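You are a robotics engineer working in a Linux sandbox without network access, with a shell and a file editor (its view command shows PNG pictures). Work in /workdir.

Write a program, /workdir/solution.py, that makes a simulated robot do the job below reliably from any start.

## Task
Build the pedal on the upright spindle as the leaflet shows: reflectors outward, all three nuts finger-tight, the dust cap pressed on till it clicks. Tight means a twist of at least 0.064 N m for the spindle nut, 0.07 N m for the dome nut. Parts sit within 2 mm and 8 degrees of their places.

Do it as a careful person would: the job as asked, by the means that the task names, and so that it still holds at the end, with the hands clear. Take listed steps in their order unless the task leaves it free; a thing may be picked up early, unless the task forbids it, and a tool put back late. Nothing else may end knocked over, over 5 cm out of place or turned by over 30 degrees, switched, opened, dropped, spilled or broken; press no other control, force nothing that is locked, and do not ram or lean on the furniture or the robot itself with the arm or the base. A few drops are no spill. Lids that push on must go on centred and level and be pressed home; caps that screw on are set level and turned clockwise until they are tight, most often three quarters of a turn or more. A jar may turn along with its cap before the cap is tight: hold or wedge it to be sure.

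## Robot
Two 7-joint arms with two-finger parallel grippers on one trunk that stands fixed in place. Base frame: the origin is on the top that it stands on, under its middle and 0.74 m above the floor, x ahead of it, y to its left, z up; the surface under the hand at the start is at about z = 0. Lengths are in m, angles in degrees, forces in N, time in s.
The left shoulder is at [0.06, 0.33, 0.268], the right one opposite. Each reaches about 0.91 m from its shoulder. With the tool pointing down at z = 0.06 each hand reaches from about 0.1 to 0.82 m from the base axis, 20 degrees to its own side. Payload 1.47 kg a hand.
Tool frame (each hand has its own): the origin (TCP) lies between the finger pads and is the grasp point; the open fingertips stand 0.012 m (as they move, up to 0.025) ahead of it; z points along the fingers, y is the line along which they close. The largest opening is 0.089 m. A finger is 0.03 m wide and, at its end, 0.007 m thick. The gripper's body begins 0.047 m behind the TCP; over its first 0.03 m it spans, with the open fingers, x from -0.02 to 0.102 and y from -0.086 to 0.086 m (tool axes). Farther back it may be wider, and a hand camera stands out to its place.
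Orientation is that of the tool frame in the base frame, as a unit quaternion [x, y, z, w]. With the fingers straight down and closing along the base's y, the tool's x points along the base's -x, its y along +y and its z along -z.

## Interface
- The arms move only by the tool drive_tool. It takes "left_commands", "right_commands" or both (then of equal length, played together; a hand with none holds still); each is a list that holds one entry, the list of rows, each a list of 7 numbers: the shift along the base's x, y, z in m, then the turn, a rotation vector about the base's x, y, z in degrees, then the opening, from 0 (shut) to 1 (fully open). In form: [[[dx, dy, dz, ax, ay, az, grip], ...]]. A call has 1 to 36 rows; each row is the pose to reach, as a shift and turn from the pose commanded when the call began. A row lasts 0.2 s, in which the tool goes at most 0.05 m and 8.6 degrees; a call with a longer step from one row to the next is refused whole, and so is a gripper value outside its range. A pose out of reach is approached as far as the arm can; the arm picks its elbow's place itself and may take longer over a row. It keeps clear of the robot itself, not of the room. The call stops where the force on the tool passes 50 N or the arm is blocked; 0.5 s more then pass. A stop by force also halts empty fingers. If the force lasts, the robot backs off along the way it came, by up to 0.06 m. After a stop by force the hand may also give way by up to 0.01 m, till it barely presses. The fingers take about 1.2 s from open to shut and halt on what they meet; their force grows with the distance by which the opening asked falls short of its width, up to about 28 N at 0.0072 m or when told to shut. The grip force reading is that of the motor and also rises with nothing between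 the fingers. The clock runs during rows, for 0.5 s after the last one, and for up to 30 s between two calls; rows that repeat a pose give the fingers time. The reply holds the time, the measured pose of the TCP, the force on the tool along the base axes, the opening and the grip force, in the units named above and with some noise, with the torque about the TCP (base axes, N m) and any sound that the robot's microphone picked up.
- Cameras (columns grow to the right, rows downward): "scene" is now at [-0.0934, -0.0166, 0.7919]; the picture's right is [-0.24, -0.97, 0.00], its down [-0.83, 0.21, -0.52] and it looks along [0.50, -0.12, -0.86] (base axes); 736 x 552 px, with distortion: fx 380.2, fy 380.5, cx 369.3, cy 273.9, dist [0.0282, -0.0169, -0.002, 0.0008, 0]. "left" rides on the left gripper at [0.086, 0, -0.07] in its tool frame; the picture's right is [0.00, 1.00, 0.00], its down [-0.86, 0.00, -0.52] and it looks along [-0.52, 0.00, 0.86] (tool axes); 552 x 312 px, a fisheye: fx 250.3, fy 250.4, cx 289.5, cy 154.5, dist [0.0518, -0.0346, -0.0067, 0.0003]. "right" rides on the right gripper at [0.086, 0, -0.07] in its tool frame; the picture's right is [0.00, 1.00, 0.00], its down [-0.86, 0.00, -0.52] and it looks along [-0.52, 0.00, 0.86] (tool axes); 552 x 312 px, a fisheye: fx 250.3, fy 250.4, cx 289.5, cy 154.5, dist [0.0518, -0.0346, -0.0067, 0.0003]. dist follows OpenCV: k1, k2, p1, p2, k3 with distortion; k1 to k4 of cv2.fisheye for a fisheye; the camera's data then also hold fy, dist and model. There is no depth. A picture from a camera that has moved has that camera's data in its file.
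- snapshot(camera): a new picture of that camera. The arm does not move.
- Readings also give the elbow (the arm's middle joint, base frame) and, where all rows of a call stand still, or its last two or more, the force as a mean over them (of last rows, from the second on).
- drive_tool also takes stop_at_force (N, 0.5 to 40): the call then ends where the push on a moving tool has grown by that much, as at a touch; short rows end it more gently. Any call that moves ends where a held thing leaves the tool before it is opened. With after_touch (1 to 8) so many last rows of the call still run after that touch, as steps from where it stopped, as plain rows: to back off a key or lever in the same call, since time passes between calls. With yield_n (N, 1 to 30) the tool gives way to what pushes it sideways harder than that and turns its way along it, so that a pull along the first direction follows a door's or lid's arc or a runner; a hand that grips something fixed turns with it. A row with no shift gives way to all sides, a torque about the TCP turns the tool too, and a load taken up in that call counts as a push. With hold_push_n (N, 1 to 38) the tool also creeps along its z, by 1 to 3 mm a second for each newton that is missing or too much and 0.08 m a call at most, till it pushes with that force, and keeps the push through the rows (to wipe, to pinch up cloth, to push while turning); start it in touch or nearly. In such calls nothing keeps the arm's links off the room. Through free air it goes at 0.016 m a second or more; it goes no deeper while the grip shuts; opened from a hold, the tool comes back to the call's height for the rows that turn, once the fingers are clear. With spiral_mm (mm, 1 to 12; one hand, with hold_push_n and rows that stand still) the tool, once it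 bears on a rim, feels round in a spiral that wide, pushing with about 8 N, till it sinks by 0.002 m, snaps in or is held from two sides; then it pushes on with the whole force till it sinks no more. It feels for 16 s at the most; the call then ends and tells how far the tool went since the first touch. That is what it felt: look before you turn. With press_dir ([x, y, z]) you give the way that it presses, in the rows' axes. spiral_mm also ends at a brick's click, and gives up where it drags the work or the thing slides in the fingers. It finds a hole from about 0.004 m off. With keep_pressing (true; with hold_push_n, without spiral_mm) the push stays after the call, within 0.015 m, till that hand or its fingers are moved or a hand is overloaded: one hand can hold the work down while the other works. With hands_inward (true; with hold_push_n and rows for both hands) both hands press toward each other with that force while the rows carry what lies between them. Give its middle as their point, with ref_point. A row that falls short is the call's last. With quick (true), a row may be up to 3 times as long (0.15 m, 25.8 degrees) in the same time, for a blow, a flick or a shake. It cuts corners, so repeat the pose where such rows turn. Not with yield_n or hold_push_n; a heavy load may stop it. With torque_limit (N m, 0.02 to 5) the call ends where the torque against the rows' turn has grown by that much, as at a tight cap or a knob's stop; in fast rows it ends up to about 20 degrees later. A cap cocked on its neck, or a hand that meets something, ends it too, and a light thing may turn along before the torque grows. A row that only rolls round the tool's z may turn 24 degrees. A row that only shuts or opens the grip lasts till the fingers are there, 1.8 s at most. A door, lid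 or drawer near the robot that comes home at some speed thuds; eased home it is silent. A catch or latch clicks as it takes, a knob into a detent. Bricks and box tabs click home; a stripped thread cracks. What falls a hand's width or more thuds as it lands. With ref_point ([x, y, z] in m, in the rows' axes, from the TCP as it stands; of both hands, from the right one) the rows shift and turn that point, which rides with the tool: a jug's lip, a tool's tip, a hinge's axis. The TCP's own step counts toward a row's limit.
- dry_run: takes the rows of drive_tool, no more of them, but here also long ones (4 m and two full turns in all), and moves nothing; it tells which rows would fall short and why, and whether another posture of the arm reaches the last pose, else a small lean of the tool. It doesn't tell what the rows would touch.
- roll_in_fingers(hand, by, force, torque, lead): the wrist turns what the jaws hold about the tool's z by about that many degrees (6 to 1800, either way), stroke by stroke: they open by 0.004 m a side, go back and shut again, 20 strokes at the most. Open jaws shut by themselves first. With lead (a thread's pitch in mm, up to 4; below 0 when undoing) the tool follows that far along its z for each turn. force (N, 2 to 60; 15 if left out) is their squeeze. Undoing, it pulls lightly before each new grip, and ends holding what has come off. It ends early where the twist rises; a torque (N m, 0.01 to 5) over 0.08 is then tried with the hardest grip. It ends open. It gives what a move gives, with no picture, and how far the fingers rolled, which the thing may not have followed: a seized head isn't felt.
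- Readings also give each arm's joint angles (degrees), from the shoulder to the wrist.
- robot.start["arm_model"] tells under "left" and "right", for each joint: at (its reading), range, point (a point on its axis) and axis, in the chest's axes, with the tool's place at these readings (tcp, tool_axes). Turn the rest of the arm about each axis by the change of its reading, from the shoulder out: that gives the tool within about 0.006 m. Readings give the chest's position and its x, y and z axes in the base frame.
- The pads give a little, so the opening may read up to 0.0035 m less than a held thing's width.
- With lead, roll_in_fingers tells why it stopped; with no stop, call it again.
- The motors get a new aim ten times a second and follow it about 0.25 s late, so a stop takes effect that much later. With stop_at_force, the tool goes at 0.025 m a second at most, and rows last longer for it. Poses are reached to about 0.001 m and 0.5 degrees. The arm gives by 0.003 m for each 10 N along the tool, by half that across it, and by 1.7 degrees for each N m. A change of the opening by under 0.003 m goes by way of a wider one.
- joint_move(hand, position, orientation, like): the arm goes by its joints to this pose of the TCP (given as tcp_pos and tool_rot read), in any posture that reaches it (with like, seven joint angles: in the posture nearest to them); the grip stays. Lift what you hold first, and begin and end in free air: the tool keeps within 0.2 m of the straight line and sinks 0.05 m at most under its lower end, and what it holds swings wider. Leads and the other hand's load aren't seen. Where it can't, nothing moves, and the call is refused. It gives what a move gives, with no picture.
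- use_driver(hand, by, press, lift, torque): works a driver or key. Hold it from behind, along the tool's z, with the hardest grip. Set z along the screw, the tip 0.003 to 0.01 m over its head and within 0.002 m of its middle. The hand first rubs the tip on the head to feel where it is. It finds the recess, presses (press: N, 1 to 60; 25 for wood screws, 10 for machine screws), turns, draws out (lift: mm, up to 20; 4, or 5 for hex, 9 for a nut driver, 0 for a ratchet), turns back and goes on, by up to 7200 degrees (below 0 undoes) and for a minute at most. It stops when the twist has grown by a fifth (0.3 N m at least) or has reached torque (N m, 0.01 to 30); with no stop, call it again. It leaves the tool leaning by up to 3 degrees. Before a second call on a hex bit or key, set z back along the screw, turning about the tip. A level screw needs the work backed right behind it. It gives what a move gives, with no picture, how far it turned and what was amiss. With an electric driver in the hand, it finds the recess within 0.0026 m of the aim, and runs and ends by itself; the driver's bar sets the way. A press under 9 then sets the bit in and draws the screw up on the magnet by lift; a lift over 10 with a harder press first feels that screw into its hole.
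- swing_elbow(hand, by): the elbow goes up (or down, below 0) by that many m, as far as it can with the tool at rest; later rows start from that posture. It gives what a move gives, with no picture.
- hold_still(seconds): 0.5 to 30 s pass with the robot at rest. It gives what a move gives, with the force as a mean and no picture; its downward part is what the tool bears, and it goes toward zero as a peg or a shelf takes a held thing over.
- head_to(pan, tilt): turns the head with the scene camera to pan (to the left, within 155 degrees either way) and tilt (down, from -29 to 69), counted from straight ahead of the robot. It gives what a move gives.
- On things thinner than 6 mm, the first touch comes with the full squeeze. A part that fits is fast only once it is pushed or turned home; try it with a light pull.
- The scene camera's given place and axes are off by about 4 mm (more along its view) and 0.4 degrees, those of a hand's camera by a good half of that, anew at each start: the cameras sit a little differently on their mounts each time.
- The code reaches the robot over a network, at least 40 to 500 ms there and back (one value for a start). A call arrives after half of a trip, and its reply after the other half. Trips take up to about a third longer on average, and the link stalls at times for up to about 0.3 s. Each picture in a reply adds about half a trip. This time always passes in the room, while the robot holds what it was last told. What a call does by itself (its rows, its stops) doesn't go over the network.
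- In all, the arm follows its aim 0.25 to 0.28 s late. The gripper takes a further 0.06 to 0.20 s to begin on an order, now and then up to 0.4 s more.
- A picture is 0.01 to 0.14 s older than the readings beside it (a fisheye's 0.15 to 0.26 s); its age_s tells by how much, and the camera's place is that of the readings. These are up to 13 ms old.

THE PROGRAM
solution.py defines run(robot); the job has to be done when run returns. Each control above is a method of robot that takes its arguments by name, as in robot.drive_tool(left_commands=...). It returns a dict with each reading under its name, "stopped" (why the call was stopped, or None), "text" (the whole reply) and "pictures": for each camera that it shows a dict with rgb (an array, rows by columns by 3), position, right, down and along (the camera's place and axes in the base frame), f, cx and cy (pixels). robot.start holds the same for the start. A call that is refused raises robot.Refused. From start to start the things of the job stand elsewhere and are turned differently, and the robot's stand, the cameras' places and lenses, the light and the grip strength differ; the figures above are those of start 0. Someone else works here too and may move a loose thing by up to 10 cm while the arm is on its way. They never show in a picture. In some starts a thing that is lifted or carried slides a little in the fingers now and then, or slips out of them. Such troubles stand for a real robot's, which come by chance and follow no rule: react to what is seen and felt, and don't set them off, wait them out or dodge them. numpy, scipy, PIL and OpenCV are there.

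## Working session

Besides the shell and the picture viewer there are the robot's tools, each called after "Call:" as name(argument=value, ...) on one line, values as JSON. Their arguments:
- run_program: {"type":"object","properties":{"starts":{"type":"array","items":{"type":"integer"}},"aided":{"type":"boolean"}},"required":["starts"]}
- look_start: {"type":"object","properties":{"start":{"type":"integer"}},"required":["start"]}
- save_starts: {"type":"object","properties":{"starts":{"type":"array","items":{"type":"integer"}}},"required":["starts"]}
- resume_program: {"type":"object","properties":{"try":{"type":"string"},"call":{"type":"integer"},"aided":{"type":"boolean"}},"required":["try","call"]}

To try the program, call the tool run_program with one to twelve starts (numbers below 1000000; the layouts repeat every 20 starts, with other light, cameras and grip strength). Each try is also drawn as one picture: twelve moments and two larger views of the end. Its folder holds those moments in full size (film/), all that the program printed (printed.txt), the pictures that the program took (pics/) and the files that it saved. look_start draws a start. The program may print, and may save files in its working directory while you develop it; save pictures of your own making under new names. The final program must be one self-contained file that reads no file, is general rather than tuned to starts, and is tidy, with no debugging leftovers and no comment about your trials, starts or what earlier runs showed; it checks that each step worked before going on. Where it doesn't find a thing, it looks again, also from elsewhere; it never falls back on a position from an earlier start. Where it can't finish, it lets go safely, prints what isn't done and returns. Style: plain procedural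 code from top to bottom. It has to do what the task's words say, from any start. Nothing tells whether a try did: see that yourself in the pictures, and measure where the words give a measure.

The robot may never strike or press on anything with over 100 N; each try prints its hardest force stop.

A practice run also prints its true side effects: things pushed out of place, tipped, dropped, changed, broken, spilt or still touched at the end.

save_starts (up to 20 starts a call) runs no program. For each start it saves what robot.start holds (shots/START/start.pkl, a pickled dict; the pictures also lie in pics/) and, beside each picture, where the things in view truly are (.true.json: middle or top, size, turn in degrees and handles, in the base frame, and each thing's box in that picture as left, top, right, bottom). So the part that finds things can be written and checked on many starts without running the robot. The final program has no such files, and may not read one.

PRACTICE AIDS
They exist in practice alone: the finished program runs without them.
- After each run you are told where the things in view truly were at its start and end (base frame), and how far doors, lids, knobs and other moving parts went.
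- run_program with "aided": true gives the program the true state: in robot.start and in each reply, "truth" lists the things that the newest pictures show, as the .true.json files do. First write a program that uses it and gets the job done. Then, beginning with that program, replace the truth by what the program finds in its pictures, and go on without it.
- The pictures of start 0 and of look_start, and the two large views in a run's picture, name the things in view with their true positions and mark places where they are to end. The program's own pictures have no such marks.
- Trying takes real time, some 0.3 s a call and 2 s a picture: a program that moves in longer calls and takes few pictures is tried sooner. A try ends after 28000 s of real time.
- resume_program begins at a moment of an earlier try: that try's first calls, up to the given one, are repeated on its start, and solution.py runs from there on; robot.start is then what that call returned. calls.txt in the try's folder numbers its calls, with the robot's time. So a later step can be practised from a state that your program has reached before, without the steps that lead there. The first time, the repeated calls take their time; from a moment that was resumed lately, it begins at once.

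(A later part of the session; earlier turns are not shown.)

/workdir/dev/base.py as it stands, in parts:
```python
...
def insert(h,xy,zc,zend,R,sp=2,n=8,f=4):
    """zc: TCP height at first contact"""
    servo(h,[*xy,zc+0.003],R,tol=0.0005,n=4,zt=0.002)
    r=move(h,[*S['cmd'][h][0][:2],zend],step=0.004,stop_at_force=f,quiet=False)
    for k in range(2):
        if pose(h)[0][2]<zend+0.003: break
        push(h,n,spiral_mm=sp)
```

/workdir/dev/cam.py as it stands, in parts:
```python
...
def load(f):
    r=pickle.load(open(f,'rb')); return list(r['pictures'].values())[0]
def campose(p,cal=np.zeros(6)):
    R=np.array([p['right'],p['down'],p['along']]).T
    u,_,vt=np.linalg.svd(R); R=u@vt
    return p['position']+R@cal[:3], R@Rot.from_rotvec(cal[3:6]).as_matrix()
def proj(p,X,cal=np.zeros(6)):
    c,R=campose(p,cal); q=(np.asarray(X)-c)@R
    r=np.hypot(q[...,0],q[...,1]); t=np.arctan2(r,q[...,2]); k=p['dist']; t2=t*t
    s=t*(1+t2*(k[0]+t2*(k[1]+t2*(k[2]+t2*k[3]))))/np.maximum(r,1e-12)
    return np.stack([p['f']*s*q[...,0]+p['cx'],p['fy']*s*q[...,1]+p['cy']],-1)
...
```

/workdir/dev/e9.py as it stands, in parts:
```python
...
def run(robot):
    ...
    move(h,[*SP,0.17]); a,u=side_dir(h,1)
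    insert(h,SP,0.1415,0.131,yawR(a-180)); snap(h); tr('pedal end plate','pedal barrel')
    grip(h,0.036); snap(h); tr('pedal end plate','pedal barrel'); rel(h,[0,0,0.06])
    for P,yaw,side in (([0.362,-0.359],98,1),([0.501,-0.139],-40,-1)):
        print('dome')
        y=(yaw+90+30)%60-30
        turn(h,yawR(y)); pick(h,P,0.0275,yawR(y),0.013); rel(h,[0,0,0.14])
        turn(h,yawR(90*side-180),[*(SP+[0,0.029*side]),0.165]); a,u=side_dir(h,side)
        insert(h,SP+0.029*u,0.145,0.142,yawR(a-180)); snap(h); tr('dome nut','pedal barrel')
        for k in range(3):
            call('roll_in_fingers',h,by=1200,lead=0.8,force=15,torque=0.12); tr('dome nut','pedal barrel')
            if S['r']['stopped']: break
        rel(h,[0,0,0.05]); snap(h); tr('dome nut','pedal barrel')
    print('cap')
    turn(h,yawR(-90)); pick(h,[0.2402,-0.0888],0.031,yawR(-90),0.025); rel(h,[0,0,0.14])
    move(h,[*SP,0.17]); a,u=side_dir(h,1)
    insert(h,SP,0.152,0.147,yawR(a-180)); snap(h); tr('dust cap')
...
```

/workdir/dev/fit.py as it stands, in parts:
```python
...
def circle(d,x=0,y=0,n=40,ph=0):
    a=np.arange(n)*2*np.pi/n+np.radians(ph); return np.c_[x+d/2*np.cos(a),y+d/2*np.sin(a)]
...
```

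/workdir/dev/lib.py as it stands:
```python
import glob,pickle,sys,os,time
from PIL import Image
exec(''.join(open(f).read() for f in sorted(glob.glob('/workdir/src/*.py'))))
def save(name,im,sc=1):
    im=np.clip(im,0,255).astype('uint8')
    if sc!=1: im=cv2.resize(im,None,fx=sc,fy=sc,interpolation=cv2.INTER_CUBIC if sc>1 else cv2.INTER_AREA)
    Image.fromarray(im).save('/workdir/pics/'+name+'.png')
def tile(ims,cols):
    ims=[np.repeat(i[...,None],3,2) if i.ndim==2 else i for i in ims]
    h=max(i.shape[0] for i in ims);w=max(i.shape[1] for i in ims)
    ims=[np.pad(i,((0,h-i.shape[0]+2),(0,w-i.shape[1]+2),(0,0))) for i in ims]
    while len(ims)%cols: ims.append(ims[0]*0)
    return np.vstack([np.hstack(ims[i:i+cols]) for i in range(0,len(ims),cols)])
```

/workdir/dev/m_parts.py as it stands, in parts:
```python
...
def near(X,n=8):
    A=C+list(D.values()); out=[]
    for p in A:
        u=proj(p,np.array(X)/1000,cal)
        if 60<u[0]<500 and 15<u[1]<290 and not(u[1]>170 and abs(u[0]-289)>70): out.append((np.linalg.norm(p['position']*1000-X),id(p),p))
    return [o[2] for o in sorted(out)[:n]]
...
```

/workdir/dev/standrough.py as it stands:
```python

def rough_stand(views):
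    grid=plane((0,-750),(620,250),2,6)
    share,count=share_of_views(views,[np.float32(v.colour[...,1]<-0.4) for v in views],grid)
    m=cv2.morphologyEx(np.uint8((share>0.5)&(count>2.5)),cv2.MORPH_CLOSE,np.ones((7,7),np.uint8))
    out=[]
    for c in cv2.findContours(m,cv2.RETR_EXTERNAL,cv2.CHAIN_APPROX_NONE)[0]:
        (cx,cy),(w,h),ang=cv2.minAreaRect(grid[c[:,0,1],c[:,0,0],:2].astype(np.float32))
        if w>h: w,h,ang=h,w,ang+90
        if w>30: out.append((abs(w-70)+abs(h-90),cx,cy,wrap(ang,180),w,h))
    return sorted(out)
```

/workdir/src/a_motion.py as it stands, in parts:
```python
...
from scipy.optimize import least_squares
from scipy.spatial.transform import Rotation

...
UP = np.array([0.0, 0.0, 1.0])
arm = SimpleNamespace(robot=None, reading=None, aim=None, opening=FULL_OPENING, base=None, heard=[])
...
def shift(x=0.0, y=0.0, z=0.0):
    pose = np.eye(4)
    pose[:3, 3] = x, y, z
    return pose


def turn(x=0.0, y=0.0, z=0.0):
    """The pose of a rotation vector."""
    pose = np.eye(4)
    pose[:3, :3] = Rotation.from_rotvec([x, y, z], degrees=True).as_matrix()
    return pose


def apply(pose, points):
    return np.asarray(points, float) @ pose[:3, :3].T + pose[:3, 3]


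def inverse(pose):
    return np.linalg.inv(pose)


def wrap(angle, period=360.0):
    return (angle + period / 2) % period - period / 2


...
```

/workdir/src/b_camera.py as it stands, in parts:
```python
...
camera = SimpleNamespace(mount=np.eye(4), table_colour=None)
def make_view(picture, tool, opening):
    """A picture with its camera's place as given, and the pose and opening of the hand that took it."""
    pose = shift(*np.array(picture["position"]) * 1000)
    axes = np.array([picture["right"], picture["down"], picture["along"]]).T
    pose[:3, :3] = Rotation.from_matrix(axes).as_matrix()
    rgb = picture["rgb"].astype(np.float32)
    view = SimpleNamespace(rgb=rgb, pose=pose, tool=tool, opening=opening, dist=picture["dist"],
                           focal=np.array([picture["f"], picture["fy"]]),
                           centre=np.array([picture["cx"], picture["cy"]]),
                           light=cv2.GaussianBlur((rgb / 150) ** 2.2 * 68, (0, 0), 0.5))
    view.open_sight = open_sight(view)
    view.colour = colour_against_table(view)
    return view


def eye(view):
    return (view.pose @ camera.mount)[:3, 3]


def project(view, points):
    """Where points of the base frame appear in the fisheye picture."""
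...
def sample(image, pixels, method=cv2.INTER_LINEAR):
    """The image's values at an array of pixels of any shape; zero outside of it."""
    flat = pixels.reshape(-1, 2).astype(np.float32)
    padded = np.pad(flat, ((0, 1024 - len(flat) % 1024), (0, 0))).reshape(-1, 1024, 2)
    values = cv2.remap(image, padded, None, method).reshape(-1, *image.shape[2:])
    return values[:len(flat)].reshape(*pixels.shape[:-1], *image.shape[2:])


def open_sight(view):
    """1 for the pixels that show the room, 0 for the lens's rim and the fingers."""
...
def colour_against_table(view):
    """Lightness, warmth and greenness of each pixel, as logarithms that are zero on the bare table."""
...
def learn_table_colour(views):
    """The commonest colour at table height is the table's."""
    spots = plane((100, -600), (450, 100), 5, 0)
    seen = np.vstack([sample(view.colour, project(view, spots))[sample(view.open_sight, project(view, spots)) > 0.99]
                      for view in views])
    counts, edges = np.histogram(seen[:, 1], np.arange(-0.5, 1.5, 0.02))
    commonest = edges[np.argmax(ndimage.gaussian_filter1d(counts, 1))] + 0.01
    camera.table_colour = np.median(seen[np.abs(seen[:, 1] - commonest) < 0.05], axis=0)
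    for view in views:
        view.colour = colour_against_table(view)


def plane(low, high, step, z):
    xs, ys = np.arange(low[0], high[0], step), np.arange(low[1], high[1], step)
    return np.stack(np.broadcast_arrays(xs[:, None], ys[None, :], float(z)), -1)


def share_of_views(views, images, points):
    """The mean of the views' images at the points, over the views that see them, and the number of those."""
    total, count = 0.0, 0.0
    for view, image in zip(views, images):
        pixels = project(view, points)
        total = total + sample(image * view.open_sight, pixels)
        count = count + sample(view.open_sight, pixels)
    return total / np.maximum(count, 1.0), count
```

```bash
cd /workdir; mkdir -p data; cat >> dev/lib.py <<'E'
import json
def dataset(s,n=None):
    d=pickle.load(open(glob.glob(f'/workdir/runs/01[56]_start{s}/survey.pkl')[0],'rb'))
    camera.table_colour=None; camera.mount=np.eye(4)
    if 'arm' in globals(): arm.base=np.array([60.,-330,0])
    V=[make_view(*o) for o in d['pics'][:n]]
    learn_table_colour(V[:15])
    T={}
    for c in('scene','left','right'):
        for t in json.load(open(f'/workdir/shots/{s}/pics/000_{c}.true.json'))['things']: T[(t['name'],tuple(np.round(t['centre'],2)))]=t
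    for t in d['truth']: T[(t['name'],tuple(np.round(t['centre'],2)))]=t
    return V,list(T.values())
E
cat > dev/t4.py <<'E'
exec(open('/workdir/dev/lib.py').read())
ims=[]
for s in range(20):
    V,T=dataset(s,15)
    G=plane((-20,-680),(600,200),2,5)
    I=np.array([np.where(sample(v.open_sight,project(v,G))[...,None]>0.99,sample(v.rgb,project(v,G)),np.nan) for v in V])
    im=np.nan_to_num(np.nanmedian(I,0))[::-1,::-1].copy()*1.25
    cv2.putText(im.astype('uint8'),str(s),(5,15),0,0.5,(255,255,0))
    ims.append(im)
    print(s,np.round(camera.table_colour,3),[(np.round(np.array(t['centre'])*1000).astype(int).tolist(),int(t['yaw'])) for t in T if t['name']=='leaflet' or (s==15 and t['name']=='dome nut')])
save('a',tile(ims,4))
E
python dev/t4.py 2>&1 | grep -v -i warn
```

```text
0 [4.971 0.281 0.026] [([630, -139, 133], -92), ([447, -660, 133], -90)]
1 [5.101 0.186 0.038] [([627, -80, 133], -90), ([447, -610, 133], -90)]
2 [4.978 0.348 0.027] [([568, -150, 133], -92), ([397, -760, 133], -90)]
3 [4.89  0.213 0.017] [([617, -203, 133], -87), ([447, -710, 133], -90)]
4 [5.041 0.257 0.022] [([596, -171, 133], -92), ([447, -710, 133], -90)]
5 [5.099 0.19  0.057] [([528, -97, 133], -91), ([347, -660, 133], -90)]
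6 [5.068 0.179 0.032] [([552, -183, 133], -87), ([397, -660, 133], -90)]
7 [4.983 0.25  0.019] [([568, -117, 133], -93), ([397, -660, 133], -90)]
8 [5.027 0.268 0.026] [([619, -122, 133], -90), ([447, -660, 133], -90)]
9 [4.915 0.257 0.036] [([596, -424, 133], -94)]
10 [4.987 0.305 0.02 ] [([530, -56, 133], -92), ([347, -610, 133], -90)]
11 [5.103 0.197 0.029] [([633, -167, 133], -89), ([447, -660, 133], -90)]
12 [4.975 0.248 0.036] [([447, -710, 133], -90), ([590, -215, 133], -89)]
13 [5.046 0.235 0.038] [([505, -108, 133], -91), ([347, -660, 133], -90)]
14 [5.082 0.234 0.026] [([591, -68, 133], -91), ([447, -610, 133], -90)]
15 [5.149 0.245 0.027] [([374, -28, 6], -4), ([502, -59, 7], 104), ([628, -107, 133], -92), ([447, -610, 133], -90)]
16 [5.101 0.219 0.043] [([564, -128, 133], -93), ([397, -660, 133], -90)]
17 [5.173 0.297 0.036] [([627, -180, 133], -90), ([447, -710, 133], -90)]
18 [5.096 0.258 0.032] [([579, -139, 133], -91), ([397, -660, 133], -90)]
19 [5.158 0.271 0.035] [([627, -230, 133], -90), ([447, -760, 133], -90)]
```

View /workdir/pics/a.png

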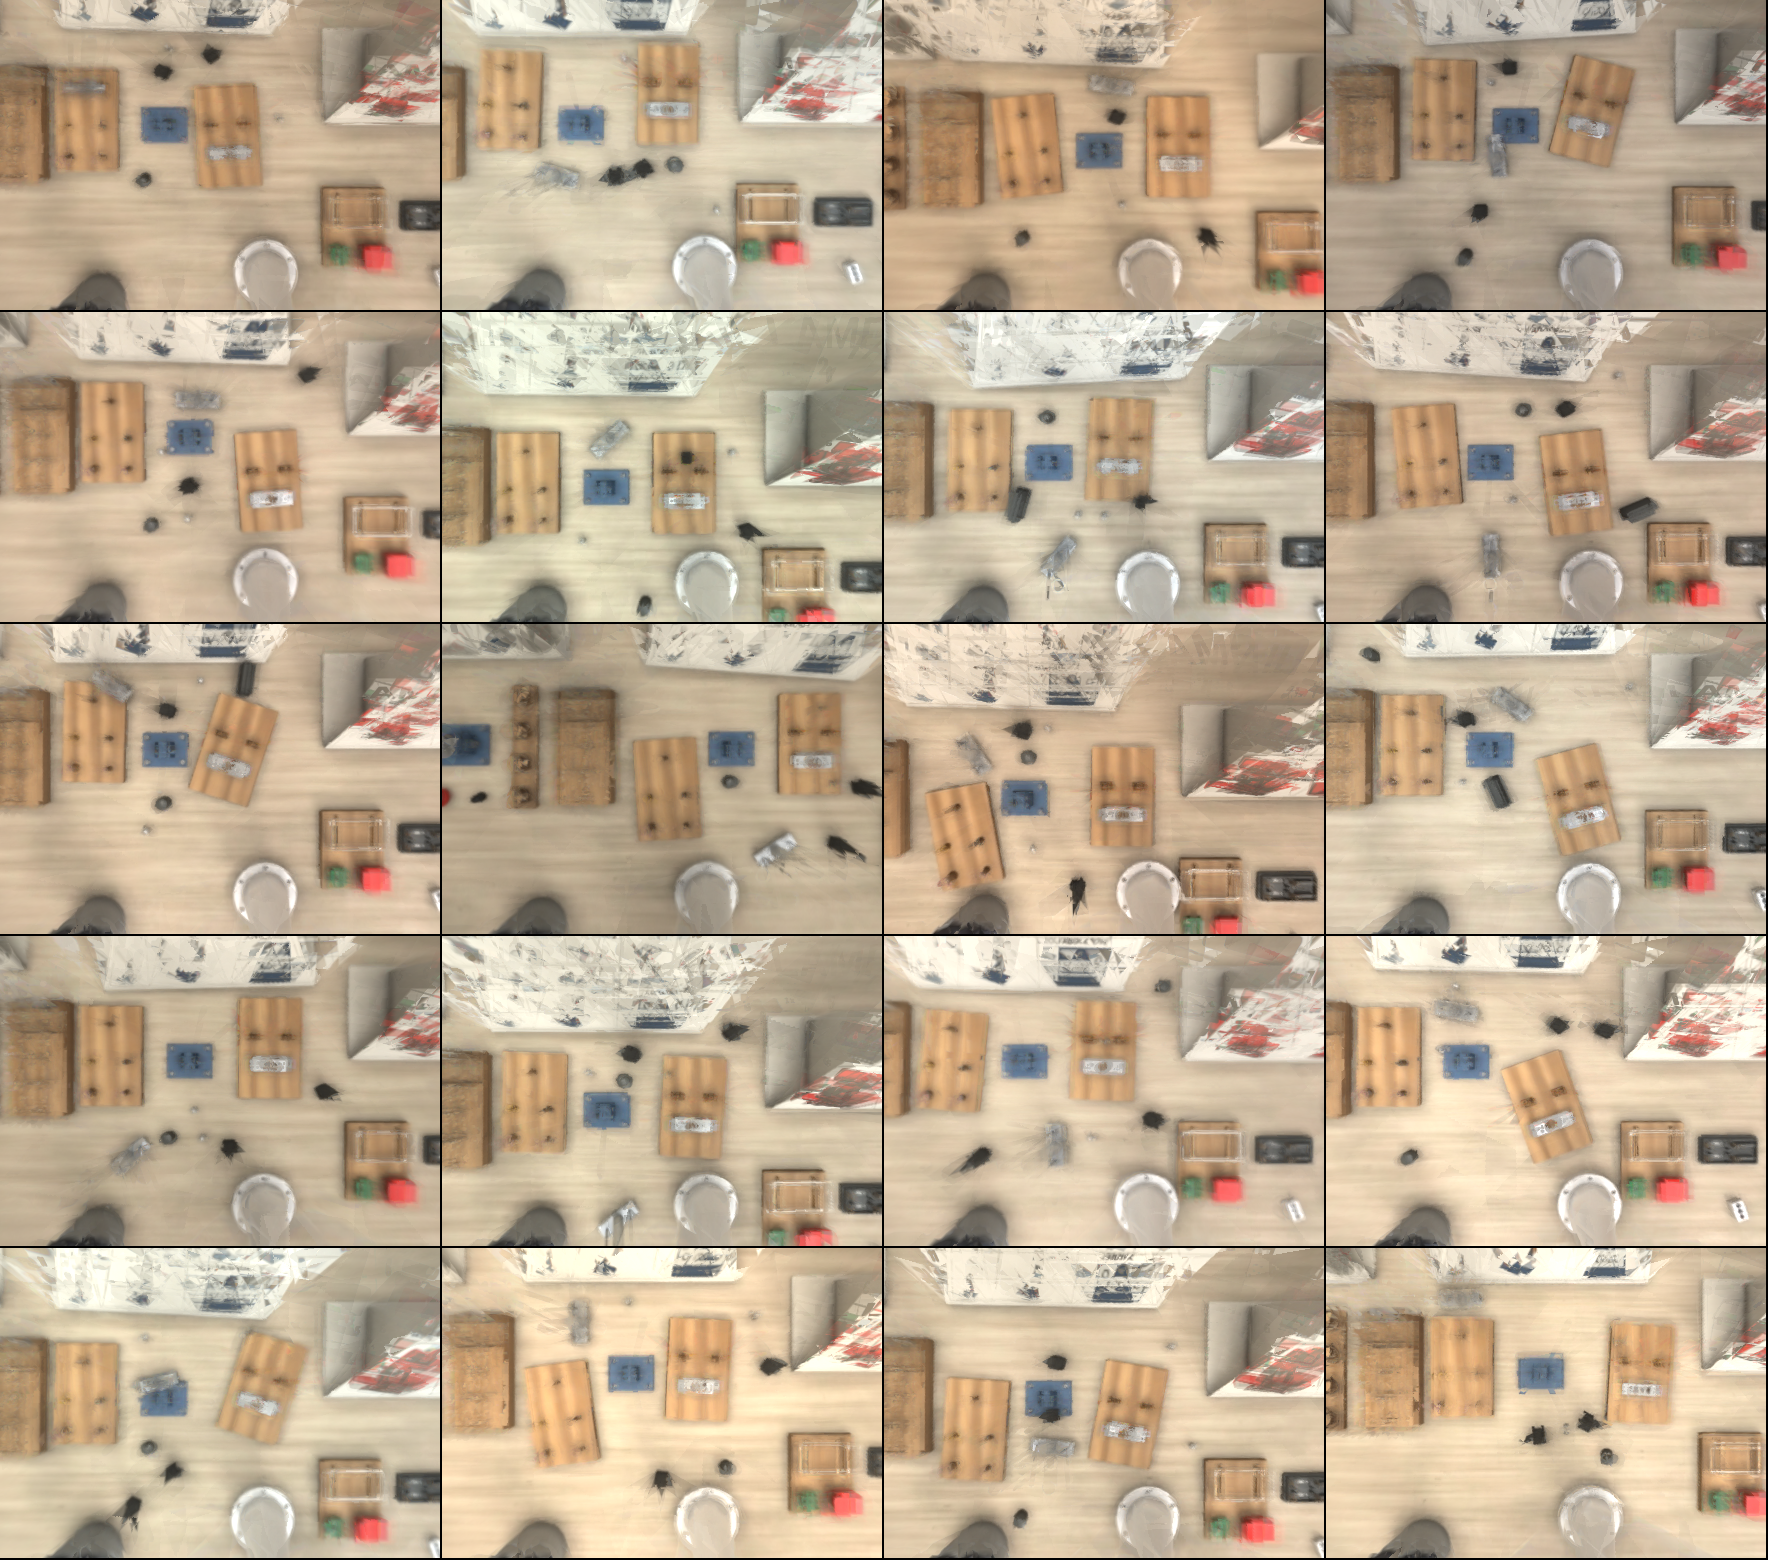

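```bash
cd /workdir; ls runs/003_start0/*.pkl | xargs -n1 basename | tr '\n' ' '; cat > dev/t5.py <<'E'
import sys; sys.path.insert(0,'/workdir/dev')
from m_parts import *
ims=[]
for X,w in (([362,-359,7],22),([501,-139,7],22),([240,-89,10],36),([346,-9,25],22),([286,59,25],30),([346,59,23],22)):
    for p in near(np.array(X),4):
        c,R=campose(p,cal); c=c*1000; d=np.array(X)-c; d/=np.linalg.norm(d)
        r=np.cross(d,[0,0,1]); r/=np.linalg.norm(r); u=np.cross(r,d)
        s=np.linspace(-w/2,w/2,240)
        G=np.array(X)+s[None,:,None]*r-s[:,None,None]*u
        uv=proj(p,G/1000,cal).astype('float32')
        im=cv2.remap(p['rgb'],uv[...,0],uv[...,1],cv2.INTER_CUBIC)
        im=((im/255.)**0.75*255).astype('uint8')
        cv2.putText(im,'%d mm %d deg'%(np.linalg.norm(np.array(X)-c),np.degrees(np.arccos(-d[2]))),(3,12),0,0.4,(255,255,0))
        ims.append(im)
Image.fromarray(np.vstack([np.hstack(ims[i:i+8]) for i in range(0,24,8)])).save('pics/a.png')
E
python dev/t5.py
```

```text
b1.pkl b2.pkl c1.pkl d1.pkl k1.pkl p1.pkl r1.pkl s1.pkl s2.pkl t1.pkl t2.pkl 
```

View /workdir/pics/a.png

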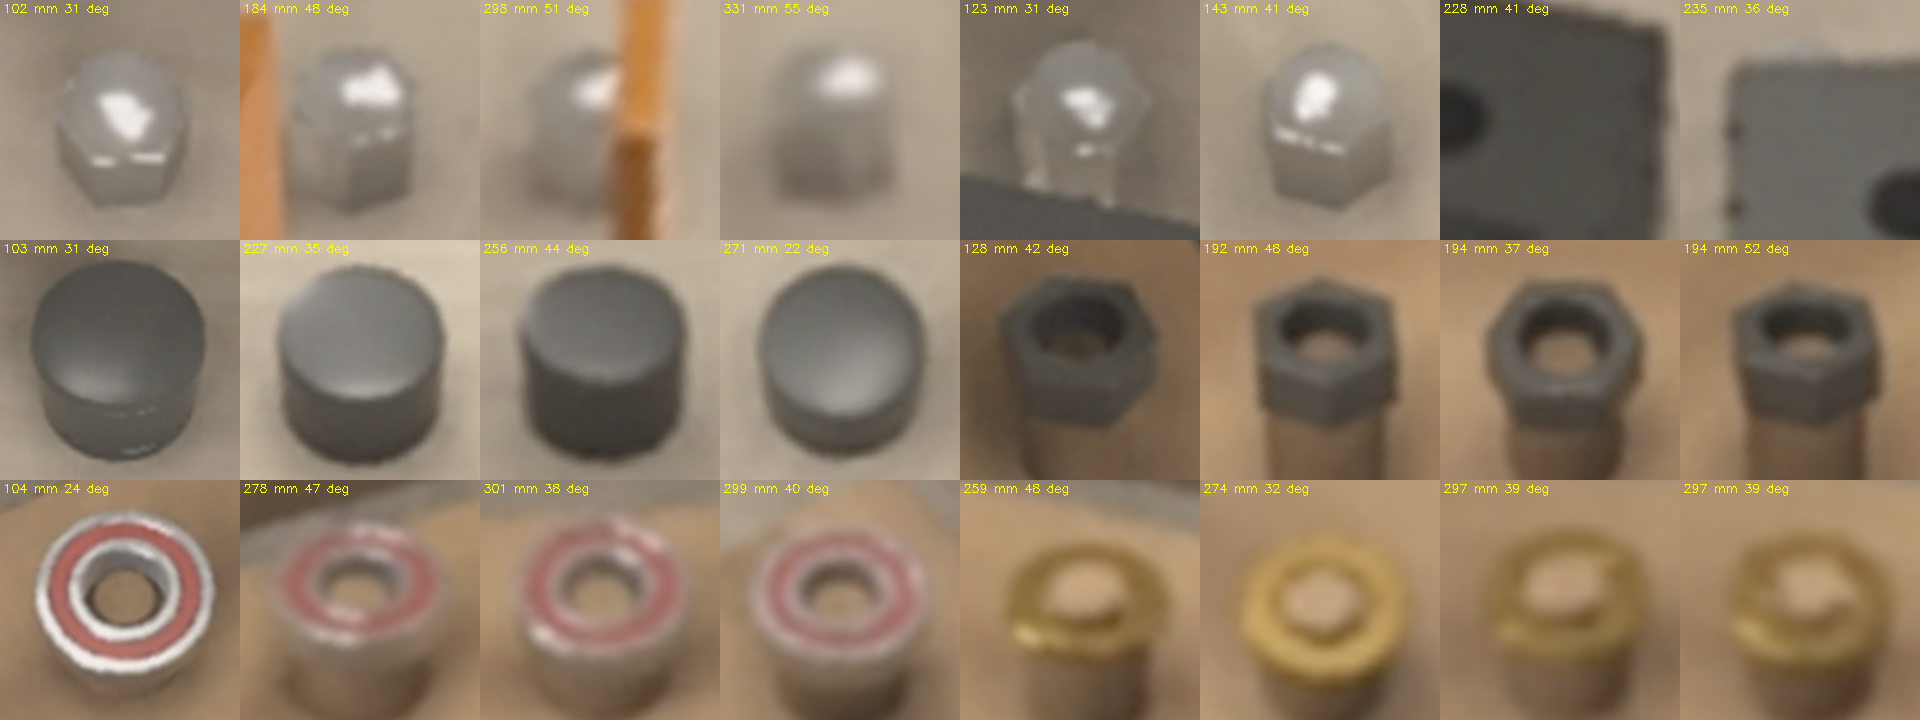

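```bash
cd /workdir; cat dev/stand0.json; echo; python - <<'E'
import re
s=open('src/a_motion.py').read()
s=s.replace("from scipy.spatial.transform import Rotation","from scipy.spatial import ConvexHull\nfrom scipy.spatial.transform import Rotation")
open('src/a_motion.py','w').write(s)
s=open('src/b_camera.py').read()
s=s.replace("""                           centre=np.array([picture["cx"], picture["cy"]]),
                           light=cv2.GaussianBlur((rgb / 150) ** 2.2 * 68, (0, 0), 0.5))
    view.open_sight = open_sight(view)
    view.colour = colour_against_table(view)
""","""                           centre=np.array([picture["cx"], picture["cy"]]))
    view.open_sight = open_sight(view)
    view.colour = colour_against_table(view)
    view.light = light_and_tint(view)
    view.grain = edge_directions(view)
""")
s=s.replace("""    for view in views:
        view.colour = colour_against_table(view)
""","""    for view in views:
        view.colour = colour_against_table(view)
        view.light = light_and_tint(view)
        view.grain = edge_directions(view)


def light_and_tint(view):
    \"\"\"Linear brightness, and two tints that are zero on the table whether it is lit or shaded.\"\"\"
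    red, green, blue = ((view.rgb / 150) ** 2.2).transpose(2, 0, 1)
    warmth = 0.25 if camera.table_colour is None else camera.table_colour[1]
    red, blue = red * np.exp(-1.1 * warmth), blue * np.exp(1.1 * warmth)
    channels = [(red + 2 * green + blue) / 4, 1.3 * (red - blue), green - (red + blue) / 2]
    return cv2.GaussianBlur(np.stack(channels, -1).astype(np.float32), (0, 0), 0.5)


def edge_directions(view):
    \"\"\"The direction of the edge at each pixel as a doubled angle, of length 1 on a clear edge.\"\"\"
    smooth = cv2.GaussianBlur(view.light, (0, 0), 0.6)
    gain = 68 / (smooth[..., :1] + 0.02) ** 0.55
    across, down = (cv2.Sobel(smooth, cv2.CV_32F, *order) / 8 * gain for order in ((1, 0), (0, 1)))
    doubled = np.stack([(across ** 2 - down ** 2).sum(-1), (2 * across * down).sum(-1)], -1)
    strength = (across ** 2 + down ** 2).sum(-1, keepdims=True)
    rivals = cv2.GaussianBlur(strength, (0, 0), 1.5)[..., None]
    return 1.5 * doubled / (strength + rivals + 12) * view.open_sight[..., None]
""")
open('src/b_camera.py','w').write(s)
E
cat > src/c_shapes.py <<'E'


# ---------------------------------------------------------------- shapes

def ring(diameter, z, x=0.0, y=0.0, corners=32):
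    angles = np.arange(corners) * 2 * np.pi / corners
    return np.c_[x + diameter / 2 * np.cos(angles), y + diameter / 2 * np.sin(angles), np.full(corners, z)]


def cylinder(diameter, foot, top, x=0.0, y=0.0, corners=32):
    return np.vstack([ring(diameter, foot, x, y, corners), ring(diameter, top, x, y, corners)])


def hexagon(across_flats, foot, top, x=0.0, y=0.0):
    """A hexagonal prism with two flats facing along y."""
    return cylinder(across_flats / np.cos(np.pi / 6), foot, top, x, y, 6)


def block(length, width, foot, top, x=0.0, y=0.0, chamfer=0.0):
    corners = [(length / 2 - chamfer, width / 2), (length / 2, width / 2 - chamfer)]
    return np.array([(x + i * a, y + j * b, z) for a, b in corners for i in (-1, 1) for j in (-1, 1)
                     for z in (foot, top)])


def edge_samples(start, end, normal, other_normal, spacing):
    """Rows of point, direction and the normals of the two faces that meet along the edge."""
    length = np.linalg.norm(end - start)
    count = max(1, round(length / spacing))
    return [(start + (end - start) * (k + 0.5) / count, (end - start) / length, normal, other_normal)
            for k in range(count)]


def make_shape(pieces, marks=(), spacing=2.5):
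    """A shape from convex pieces, each given by its corners, and closed lines drawn on upper (+1) or lower (-1) faces."""
    hulls = [ConvexHull(piece) for piece in pieces]
    solids = [np.unique(np.round(hull.equations, 5), axis=0) for hull in hulls]
    edges = []
    for hull, solid in zip(hulls, solids):
        own = []
        for face, neighbours in enumerate(hull.neighbors):
            for other in neighbours[neighbours > face]:
                normals = hull.equations[[face, other], :3]
                if normals[0] @ normals[1] < 0.9999:
                    ends = hull.points[np.intersect1d(hull.simplices[face], hull.simplices[other])]
                    own += edge_samples(*ends, *normals, spacing)
        own = np.array(own)
        edges.append(own[distance_to([other for other in solids if other is not solid], own[:, 0]) > 0.05])
    for line, facing in marks:
        edges += [np.array(edge_samples(start, end, facing * UP, facing * UP, spacing))
                  for start, end in zip(line, np.roll(line, -1, 0))]
    return SimpleNamespace(edges=np.vstack(edges), solids=solids, corners=np.vstack(pieces))


def distance_to(solids, points):
    """How far the points are outside the nearest solid (at least; below zero inside of it)."""
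    nearest = np.full(len(points), 1e3)
    for planes in solids:
        nearest = np.minimum(nearest, (points @ planes[:, :3].T + planes[:, 3]).max(1))
    return nearest


def solids_at(shape, pose):
    return [planes @ inverse(pose) for planes in shape.solids]


def hidden_by(solids, points, eye_point):
    hidden = np.zeros(len(points), bool)
    for planes in solids:
        outside = points @ planes[:, :3].T + planes[:, 3] + 0.15
        rate = (eye_point - points) @ planes[:, :3].T + 1e-9
        crossing = -outside / rate
        hidden |= np.where(rate > 0, crossing, 1.0).min(1) > np.where(rate < 0, crossing, 0.0).max(1).clip(0)
    return hidden


ROD_RADIUS, SPINDLE_TOP, BOARD_TOP, STAND_TOP = 29.0, 131.0, 10.0, 6.0
SLOT = np.array([(12, 6.5), (10.3, 6.5), (10.3, 8.3), (6.6, 8.3), (6.6, -8.3), (10.3, -8.3), (10.3, -6.5), (12, -6.5)])

STAND = make_shape(
    [block(70, 90, 0, STAND_TOP), block(28, 36, STAND_TOP, 22), cylinder(8, 22, SPINDLE_TOP), cylinder(18, 33, 36)]
    + [hexagon(9.6, STAND_TOP, 10, x, y) for x in (-25, 25) for y in (-35, 35)], spacing=4)
LARGE_BEARING = make_shape([cylinder(22, 0, 6)], [(ring(d, z), side) for d in (10, 13.4, 18.8)
                                                  for z, side in ((6, 1), (0, -1))])
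SMALL_BEARING = make_shape([cylinder(16, 0, 5, corners=24)], [(ring(8.2, z, corners=20), side)
                                                              for z, side in ((5, 1), (0, -1))])
WASHER = make_shape([cylinder(15, 0, 1.8, corners=24)], [(ring(8.4, z, corners=20), side)
                                                         for z, side in ((1.8, 1), (0, -1))])
SPINDLE_NUT = make_shape([hexagon(13, 0, 6.5)], [(ring(8.4, z, corners=20), side)
                                                 for z, side in ((6.5, 1), (0, -1))], spacing=1.5)
BARREL = make_shape([block(86, 29, 8, 10.5, chamfer=1.5), cylinder(21, 10.5, 83.5), cylinder(26, 0, 8)]
                    + [cylinder(5, 10.5, 81.5, x, corners=16) for x in (-ROD_RADIUS, ROD_RADIUS)],
                    [(ring(16.5, 83.5), 1)], spacing=3.5)
TREAD = make_shape([block(18.6, 24, 0, 62, -2.7), block(5.4, 3.7, 0, 62, 9.3, 10.15), block(5.4, 3.7, 0, 62, 9.3, -10.15),
                    block(1.7, 1.8, 0, 62, 11.15, 7.4), block(1.7, 1.8, 0, 62, 11.15, -7.4)],
                   [(ring(6, z, corners=12), side) for z, side in ((62, 1), (0, -1))])
REFLECTOR = make_shape([block(3, 16, 0, 61)])
END_PLATE = make_shape([block(86, 29, 0, 2.5, chamfer=1.5)],
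                       [(line, side) for z, side in ((2.5, 1), (0, -1))
                        for line in (ring(22, z), ring(5.9, z, -ROD_RADIUS, corners=12), ring(5.9, z, ROD_RADIUS, corners=12))],
                       spacing=3.5)
DOME_NUT = make_shape([hexagon(11, 0, 8.5), np.vstack([ring(10.4 * np.cos(a), 8.5 + 4.7 * np.sin(a), corners=16)
                                                       for a in (0, 0.45, 0.9, 1.35)])],
                      [(ring(5, 0, corners=10), -1)], spacing=1.8)
DUST_CAP = make_shape([np.vstack([cylinder(25, 0, 18), ring(14, 19.5)])], [(ring(21, 0), -1)])


# ---------------------------------------------------------------- fitting shapes to pictures

def seen_edges(view, shape, pose, blockers=()):
    """The shape's edge samples that the view can show: their numbers, pixels, normals and whether on the outline."""
    camera_point = apply(inverse(pose), eye(view))
    points, along, first, second = shape.edges.transpose(1, 0, 2)
    facing = [((camera_point - points) * normal).sum(1) > 0 for normal in (first, second)]
    bend = (first * second).sum(1)
    outline = facing[0] != facing[1]
    numbers = np.flatnonzero(outline | (facing[0] & facing[1] & ((bend < 0.6) | (bend > 0.99995))))
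    numbers = numbers[~hidden_by(shape.solids, points[numbers], camera_point)]
    placed = apply(pose, points[numbers])
    pixels = project(view, placed)
    way = project(view, apply(pose, points[numbers] + 0.1 * along[numbers])) - pixels
    normals = way[:, ::-1] * [1, -1] / (np.linalg.norm(way, axis=1, keepdims=True) + 1e-9)
    keep = (sample(view.open_sight, pixels) > 0.99) & ~hidden_by(blockers, placed, eye(view))
    return numbers[keep], pixels[keep], normals[keep], outline[numbers[keep]]


def nearest_edges(view, pixels, normals, reach):
    """How far along each normal the clearest edge within reach lies, and its contrast."""
    steps = np.arange(-reach - 1, reach + 1.01, 0.25)
    lines = pixels[:, None] + normals[:, None] * steps[:, None]
    beside = 0.8 * normals[:, None, ::-1] * [1, -1]
    profile = sum(sample(view.light, lines + k * beside, cv2.INTER_CUBIC) for k in (-1, 0, 1)) / 3
    gain = 68 / (np.abs(profile[..., 0]).mean(1, keepdims=True) + 0.02) ** 0.55
    slope, steps = np.linalg.norm(profile[:, 4:] - profile[:, :-4], axis=2) * gain, steps[3:-3]
    before, here, after = slope[:, :-2], slope[:, 1:-1], slope[:, 2:]
    peaks = here * (here >= before) * (here >= after)
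    best = np.arange(len(pixels)), (peaks * np.exp(-(steps / reach) ** 2)).argmax(1)
    bend = np.minimum(before[best] - 2 * here[best] + after[best], -1e-6)
    return steps[best[1]] + 0.125 * np.clip((before[best] - after[best]) / bend, -2, 2), peaks[best]


def fit(views, shape, placed, spreads, reaches=(4, 2.5, 1.5, 1.2), blockers=()):
    """The pose placed(*values) whose edges meet the pictures' edges; spreads tell how far values may be from zero."""
    values = np.zeros(len(spreads))
    for reach in reaches:
        pose, found = placed(*values), []
        for view in views:
            numbers, pixels, normals, outline = seen_edges(view, shape, pose, blockers)
            if len(numbers) > 3:
                offsets, contrast = nearest_edges(view, pixels, normals, reach)
                weights = np.sqrt(np.clip(contrast - 2.5, 0, 20) / 20) * np.where(outline, 1.0, 0.6)
                found.append((view, shape.edges[numbers, 0], pixels + normals * offsets[:, None], normals * weights[:, None]))
        scale = max(0.3, reach / 5)

        def errors(trial):
            pose = placed(*trial)
            misses = [((project(view, apply(pose, points)) - targets) * normals).sum(1)
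                      for view, points, targets, normals in found]
            softened = [np.sign(miss) * scale * np.sqrt(np.log1p((miss / scale) ** 2)) for miss in misses]
            return np.concatenate([*softened, 0.5 * trial / spreads])

        values = least_squares(errors, values, method="lm", max_nfev=6 * (len(values) + 1)).x
    return placed(*values)


def edge_match(views, shape, pose, moves=np.zeros((1, 3)), blockers=()):
    """How well the pictures' edges follow the shape's, from about 0 to 1, with the pose shifted by each of the moves."""
    total, count = np.zeros(len(moves)), 8.0
    for view in views:
        numbers, pixels, normals, outline = seen_edges(view, shape, pose, blockers)
        if len(numbers) > 3:
            points = apply(pose, shape.edges[numbers, 0])
            weights = np.where(outline, 1.0, 0.5)
            doubled = np.c_[normals[:, 0] ** 2 - normals[:, 1] ** 2, 2 * normals[:, 0] * normals[:, 1]]
            grain = sample(view.grain, project(view, np.float32(points + moves[:, None])))
            total += np.einsum("mpc,pc->m", grain, doubled * weights[:, None])
            count += weights.sum()
    return total / count
E
cat >> dev/lib.py <<'E'
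def overlay(v,things,centre,w=60,px=300,blockers=()):
    """upright crop round centre (w mm wide) with the shapes' edges"""
    c=eye(v); d=np.array(centre,float)-c; D=np.linalg.norm(d); d/=D
    r=np.cross(d,[0,0,1]); r/=np.linalg.norm(r); u=np.cross(r,d)
    s=np.linspace(-w/2,w/2,px)
    im=sample(v.rgb,project(v,np.array(centre)+s[None,:,None]*r-s[:,None,None]*u),cv2.INTER_CUBIC)
    im=np.ascontiguousarray(((im.clip(0,255)/255.)**0.7*255).astype('uint8'))
    for shape,pose in things:
        n,_,_,o=seen_edges(v,shape,pose,blockers)
        q=apply(pose,shape.edges[n,0])-c; q=q*(D/(q@d))[:,None]
        for a,b,oo in zip((q@r/w+.5)*(px-1),(.5-q@u/w)*(px-1),o): cv2.circle(im,(int(a*16),int(b*16)),13,(255,0,0) if oo else (0,255,0),-1,cv2.LINE_AA,4)
    return im.astype(float)
def rv(P): return Rotation.from_matrix(P[:3,:3]).as_rotvec(degrees=True)
E
cat > dev/t6.py <<'E'
exec(open('/workdir/dev/lib.py').read()); exec(open('/workdir/dev/standrough.py').read())
ims=[]
for s in range(20):
    V,T=dataset(s); t0=time.time()
    c=[r for r in rough_stand(V[:15]) if r[2]<20][0]
    P0=shift(c[1],c[2])@turn(z=c[3])
    M=plane((-10,-10),(10.1,10.1),1,0).reshape(-1,3)
    sc=edge_match(V,STAND,P0,M); P0=shift(*M[sc.argmax()])@P0
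    def placed(x,y,a,*m):
        camera.mount=shift(*m[:3])@turn(*m[3:]); return shift(x,y)@P0@turn(z=a)
    P=fit(V,STAND,placed,[9,9,5,4,4,4,.5,.5,.5],(6,4,3,2,1.5,1.2))
    print(s,np.round(wrap(P[:2,3]-[348.3,-130.1],50),2),np.round(rv(P)[2],2),np.round(camera.mount[:3,3],2),np.round(rv(camera.mount),2),np.round([sc.max(),edge_match(V,STAND,P)[0]],2),round(time.time()-t0,1))
    pickle.dump((camera.mount,P),open(f'data/cal{s}.pkl','wb'))
    if s in(0,7): ims+=[overlay(V[k],[(STAND,P)],P[:3,3]+[0,0,55],150,450) for k in (15,16,18,20)]
save('a',tile(ims,4))
E
python dev/t6.py
```

```text
{"x": 348.9193782230657, "y": -130.0725246963755, "z0": 0, "yaw": 0.07496673621190587, "a": 70.3136178587536, "b": 90.43183999132964, "h": 5.003664996830832, "ba": 28, "bb": 36, "bh": 22, "bx": 25, "by": 35, "af": 9.565820414572126, "hh": 10, "ph": 0, "cd": 17.94186378505858, "cz": 36, "sd": 7.780458690344049, "top": 131, "c0": -3.20492227020249, "c1": -2.331174501482486, "c2": -2.6601887699113735, "c3": -0.0666612618862894, "c4": 0.11780061629559833, "c5": -0.18769718165144278}
0 [0.55 0.14] -0.0 [-2.68 -1.55 -2.75] [ 0.05  0.01 -0.18] [0.28 0.54] 4.6
1 [0.1  1.66] -0.03 [1.37 1.78 0.1 ] [-0.42 -0.01 -0.1 ] [0.29 0.56] 5.0
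2 [-0.57 -0.72] -0.11 [-0.26 -1.05 -0.17] [-0.16 -0.21  0.05] [0.46 0.52] 4.7
3 [-0.79 -0.16] -0.09 [0.83 0.88 0.96] [ 0.14 -0.15 -0.04] [0.47 0.48] 4.5
4 [0.63 0.19] 0.03 [-0.53  0.51 -5.11] [-0.25 -0.12  0.16] [0.4  0.53] 4.2
5 [0.07 0.69] -0.05 [ 0.49 -0.31 -0.94] [ 0.05 -0.07  0.02] [0.52 0.55] 4.4
6 [-0.54 -0.61] 0.03 [ 3.22 -0.92 -1.32] [ 0.04 -0.08  0.1 ] [0.34 0.55] 4.8
7 [-0.  -0.3] -0.01 [-0.64 -1.01  0.13] [-0.1  -0.07  0.12] [0.5  0.55] 4.6
8 [-0.85 -0.47] -0.02 [-0.59  1.82 -2.59] [0.07 0.04 0.06] [0.48 0.55] 4.7
9 [ 0.25 -0.17] -0.03 [ 0.2  -0.47  0.24] [-0.18  0.1   0.22] [0.49 0.54] 3.7
10 [-0.74 -0.38] -0.01 [ 1.74  2.11 -1.27] [-0.25 -0.09  0.05] [0.32 0.56] 4.3
11 [-1.14  0.27] -0.01 [ 1.14  0.34 -0.11] [-0.05  0.24  0.15] [0.36 0.56] 4.3
12 [0.62 0.15] -0.04 [ 2.24 -0.8  -0.67] [-0.26 -0.06 -0.09] [0.44 0.55] 4.3
13 [-0.34 -0.78] -0.02 [1.33 2.79 0.37] [-0.06  0.11  0.13] [0.31 0.55] 4.5
14 [-0.95 -0.39] -0.09 [ 1.68  2.47 -5.57] [-0.18  0.3  -0.04] [0.27 0.54] 4.6
15 [-0.83 -0.37] -0.07 [ 2.29  2.81 -2.64] [-0.05 -0.02  0.11] [0.31 0.56] 4.6
16 [-0.85  0.62] -0.05 [ 0.3   0.7  -1.46] [0.1  0.36 0.06] [0.29 0.41] 4.2
17 [-0.59  0.47] -0.04 [-0.82  2.4   4.09] [ 0.23 -0.01  0.21] [0.39 0.56] 4.1
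18 [ 0.19 -0.05] -0.04 [ 1.55  0.62 -0.81] [0.09 0.03 0.05] [0.39 0.5 ] 4.1
19 [-0.66 -0.57] -0.03 [-0.08  1.49  7.05] [-0.24  0.07 -0.1 ] [0.25 0.58] 5.9
```

View /workdir/pics/a.png

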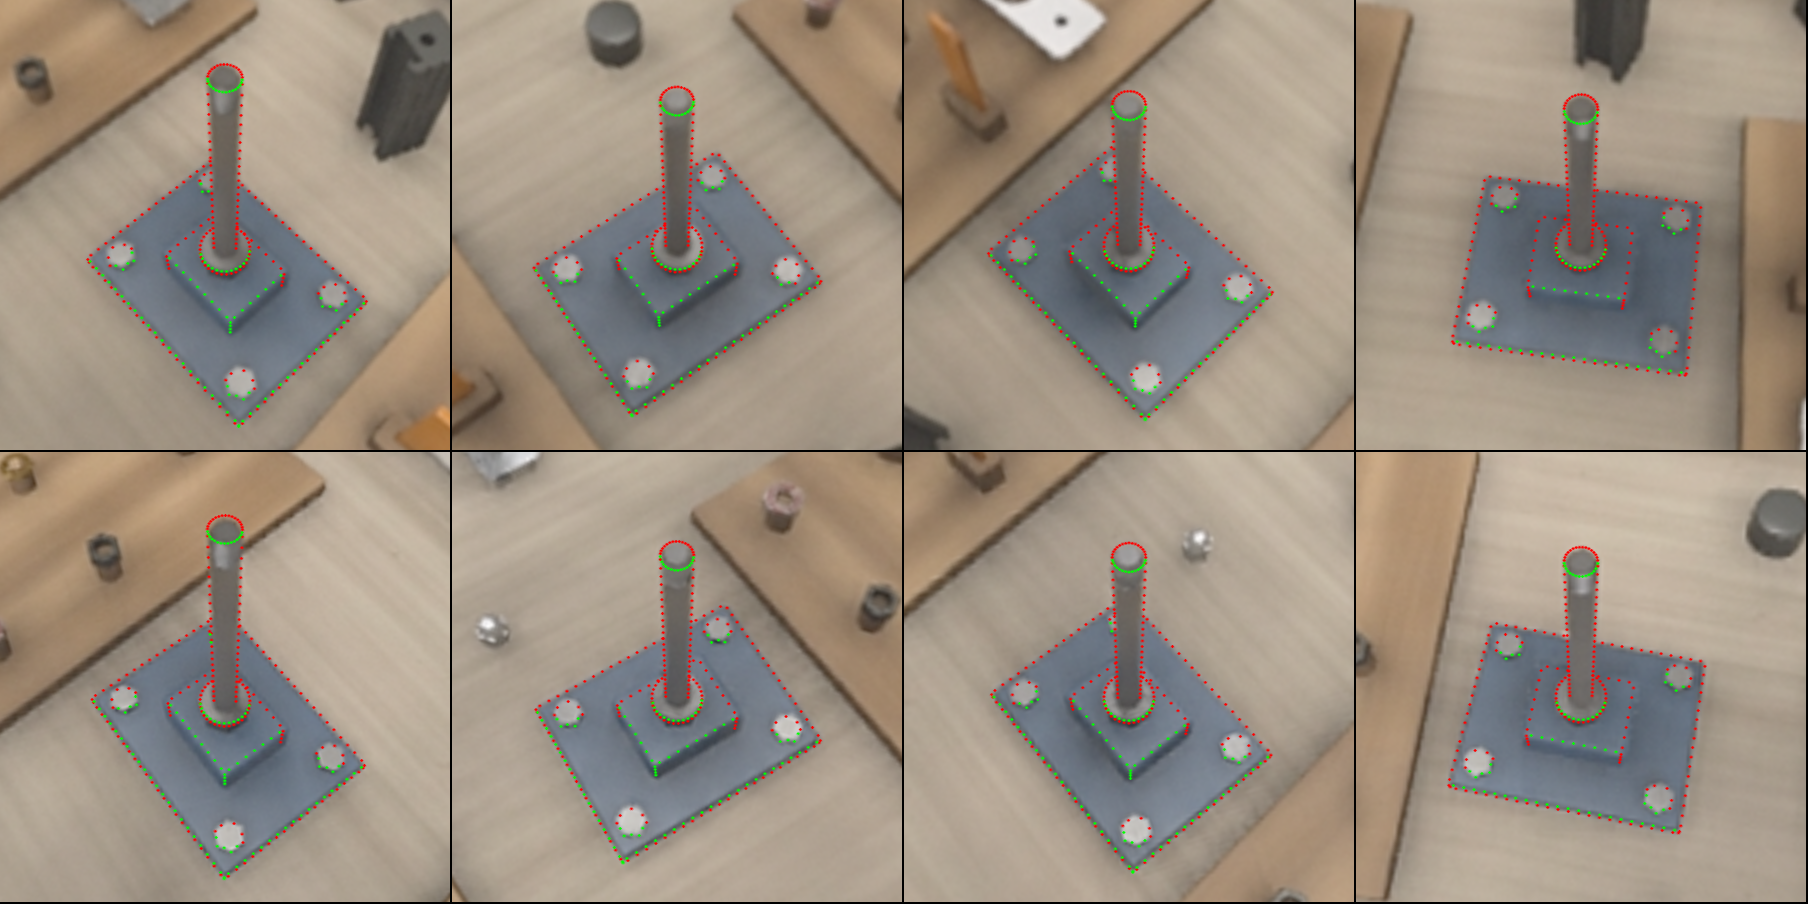

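```bash
cd /workdir; cat > dev/t7.py <<'E'
exec(open('/workdir/dev/lib.py').read())
np.set_printoptions(linewidth=200,suppress=True)
for s in (0,1,11,19):
    V,T=dataset(s); camera.mount,P=pickle.load(open(f'data/cal{s}.pkl','rb'))
    o=[]
    for v in V:
        if len(seen_edges(v,STAND,P)[0])<150: continue
        Q=fit([v],STAND,lambda x,y:shift(x,y)@P,[5,5],(2,1.5,1.2)); o.append(Q[:2,3]-P[:2,3])
    print(s,np.round(np.array(o).T,2))
    for name,sh,z in(('large bearing',LARGE_BEARING,22),('small bearing',SMALL_BEARING,22),('brass washer',WASHER,22),('dust cap',DUST_CAP,0),('pedal end plate',END_PLATE,18)):
        t=[t for t in T if t['name']==name][0]; c=np.array(t['centre'])*1000; P0=shift(c[0],c[1],z)@turn(z=t['yaw'])
        Q=fit(V,sh,lambda x,y,z:shift(x,y,z)@P0,[5,5,5],(3,2,1.5,1.2)); print('  ',name,np.round(Q[:3,3]-P0[:3,3],1),end='')
    print()
E
python dev/t7.py
```

```text
0 [[ 0.56 -0.34  0.05 -0.28  0.21 -0.03  0.07  0.23 -0.77 -0.08  0.71 -0.17 -0.38 -0.12  0.28 -0.01 -0.11  0.44  0.12  0.45]
 [ 0.54  0.39 -0.34 -1.13  0.03  0.43 -0.05  0.18  0.36 -0.67  0.5   0.35 -0.19  1.63  0.21  0.11 -0.47  0.16 -0.19 -0.01]]
   large bearing [ 0.9  0.2 -0.2]   small bearing [1.  0.1 0.8]   brass washer [0.8 0.4 0.9]   dust cap [0.4 0.5 0.3]   pedal end plate [0.6 0.1 0.2]
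1 [[ 0.21  0.37 -0.73  0.08  0.17  0.67  0.18  0.47 -0.52 -0.09 -0.53 -0.3   0.84 -0.49 -0.14 -0.11  0.12 -0.27  0.22]
 [ 0.56  0.45 -0.06 -0.86  1.36  0.72 -0.01 -0.04  0.61  1.42  0.22  0.88  0.71 -0.04 -0.12 -0.13 -0.03 -0.03 -0.11]]
   large bearing [ 0.2  1.8 -1.2]   small bearing [1.  1.4 0. ]   brass washer [0.3 2.3 0.6]   dust cap [ 0.5  2.2 -0.2]   pedal end plate [-0.1  2.  -0.3]
11 [[ 0.27 -0.14 -0.55 -0.24 -0.06  0.04  0.07 -0.   -0.16 -0.51  0.04 -0.21 -0.06  0.16  0.16  0.02 -0.31  0.34  0.09  0.24]
 [ 0.11  0.64  0.01 -0.89  0.33  0.17  0.42  0.41  0.39  0.25  0.55  0.35  0.74  1.36  0.01 -0.04 -0.37 -0.01  0.06 -0.15]]
   large bearing [-0.8  0.2  0. ]   small bearing [-0.7  0.2  0. ]   brass washer [-0.8  0.5  0.4]   dust cap [-0.8  0.7  0.5]   pedal end plate [-1.  -0.2 -0.2]
19 [[ 0.18 -0.01 -0.14  0.16  0.12  0.03 -0.12  0.39 -0.29 -0.06  0.35 -0.09 -0.15  0.27  0.21  0.16 -0.41 -0.06 -0.14  0.3 ]
 [-0.44  0.15 -0.47 -0.35 -0.79 -0.38 -0.25  0.07  0.19  0.12 -0.62  0.   -0.36  0.03  0.22 -0.12  0.01  0.05  0.24  0.02]]
   large bearing [-0.3 -0.8  0.3]   small bearing [-0.3 -0.9  0.5]   brass washer [-0.3 -0.7  0.3]   dust cap [-0.7 -0.3  0.7]   pedal end plate [-0.4 -1.   0.4]
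```

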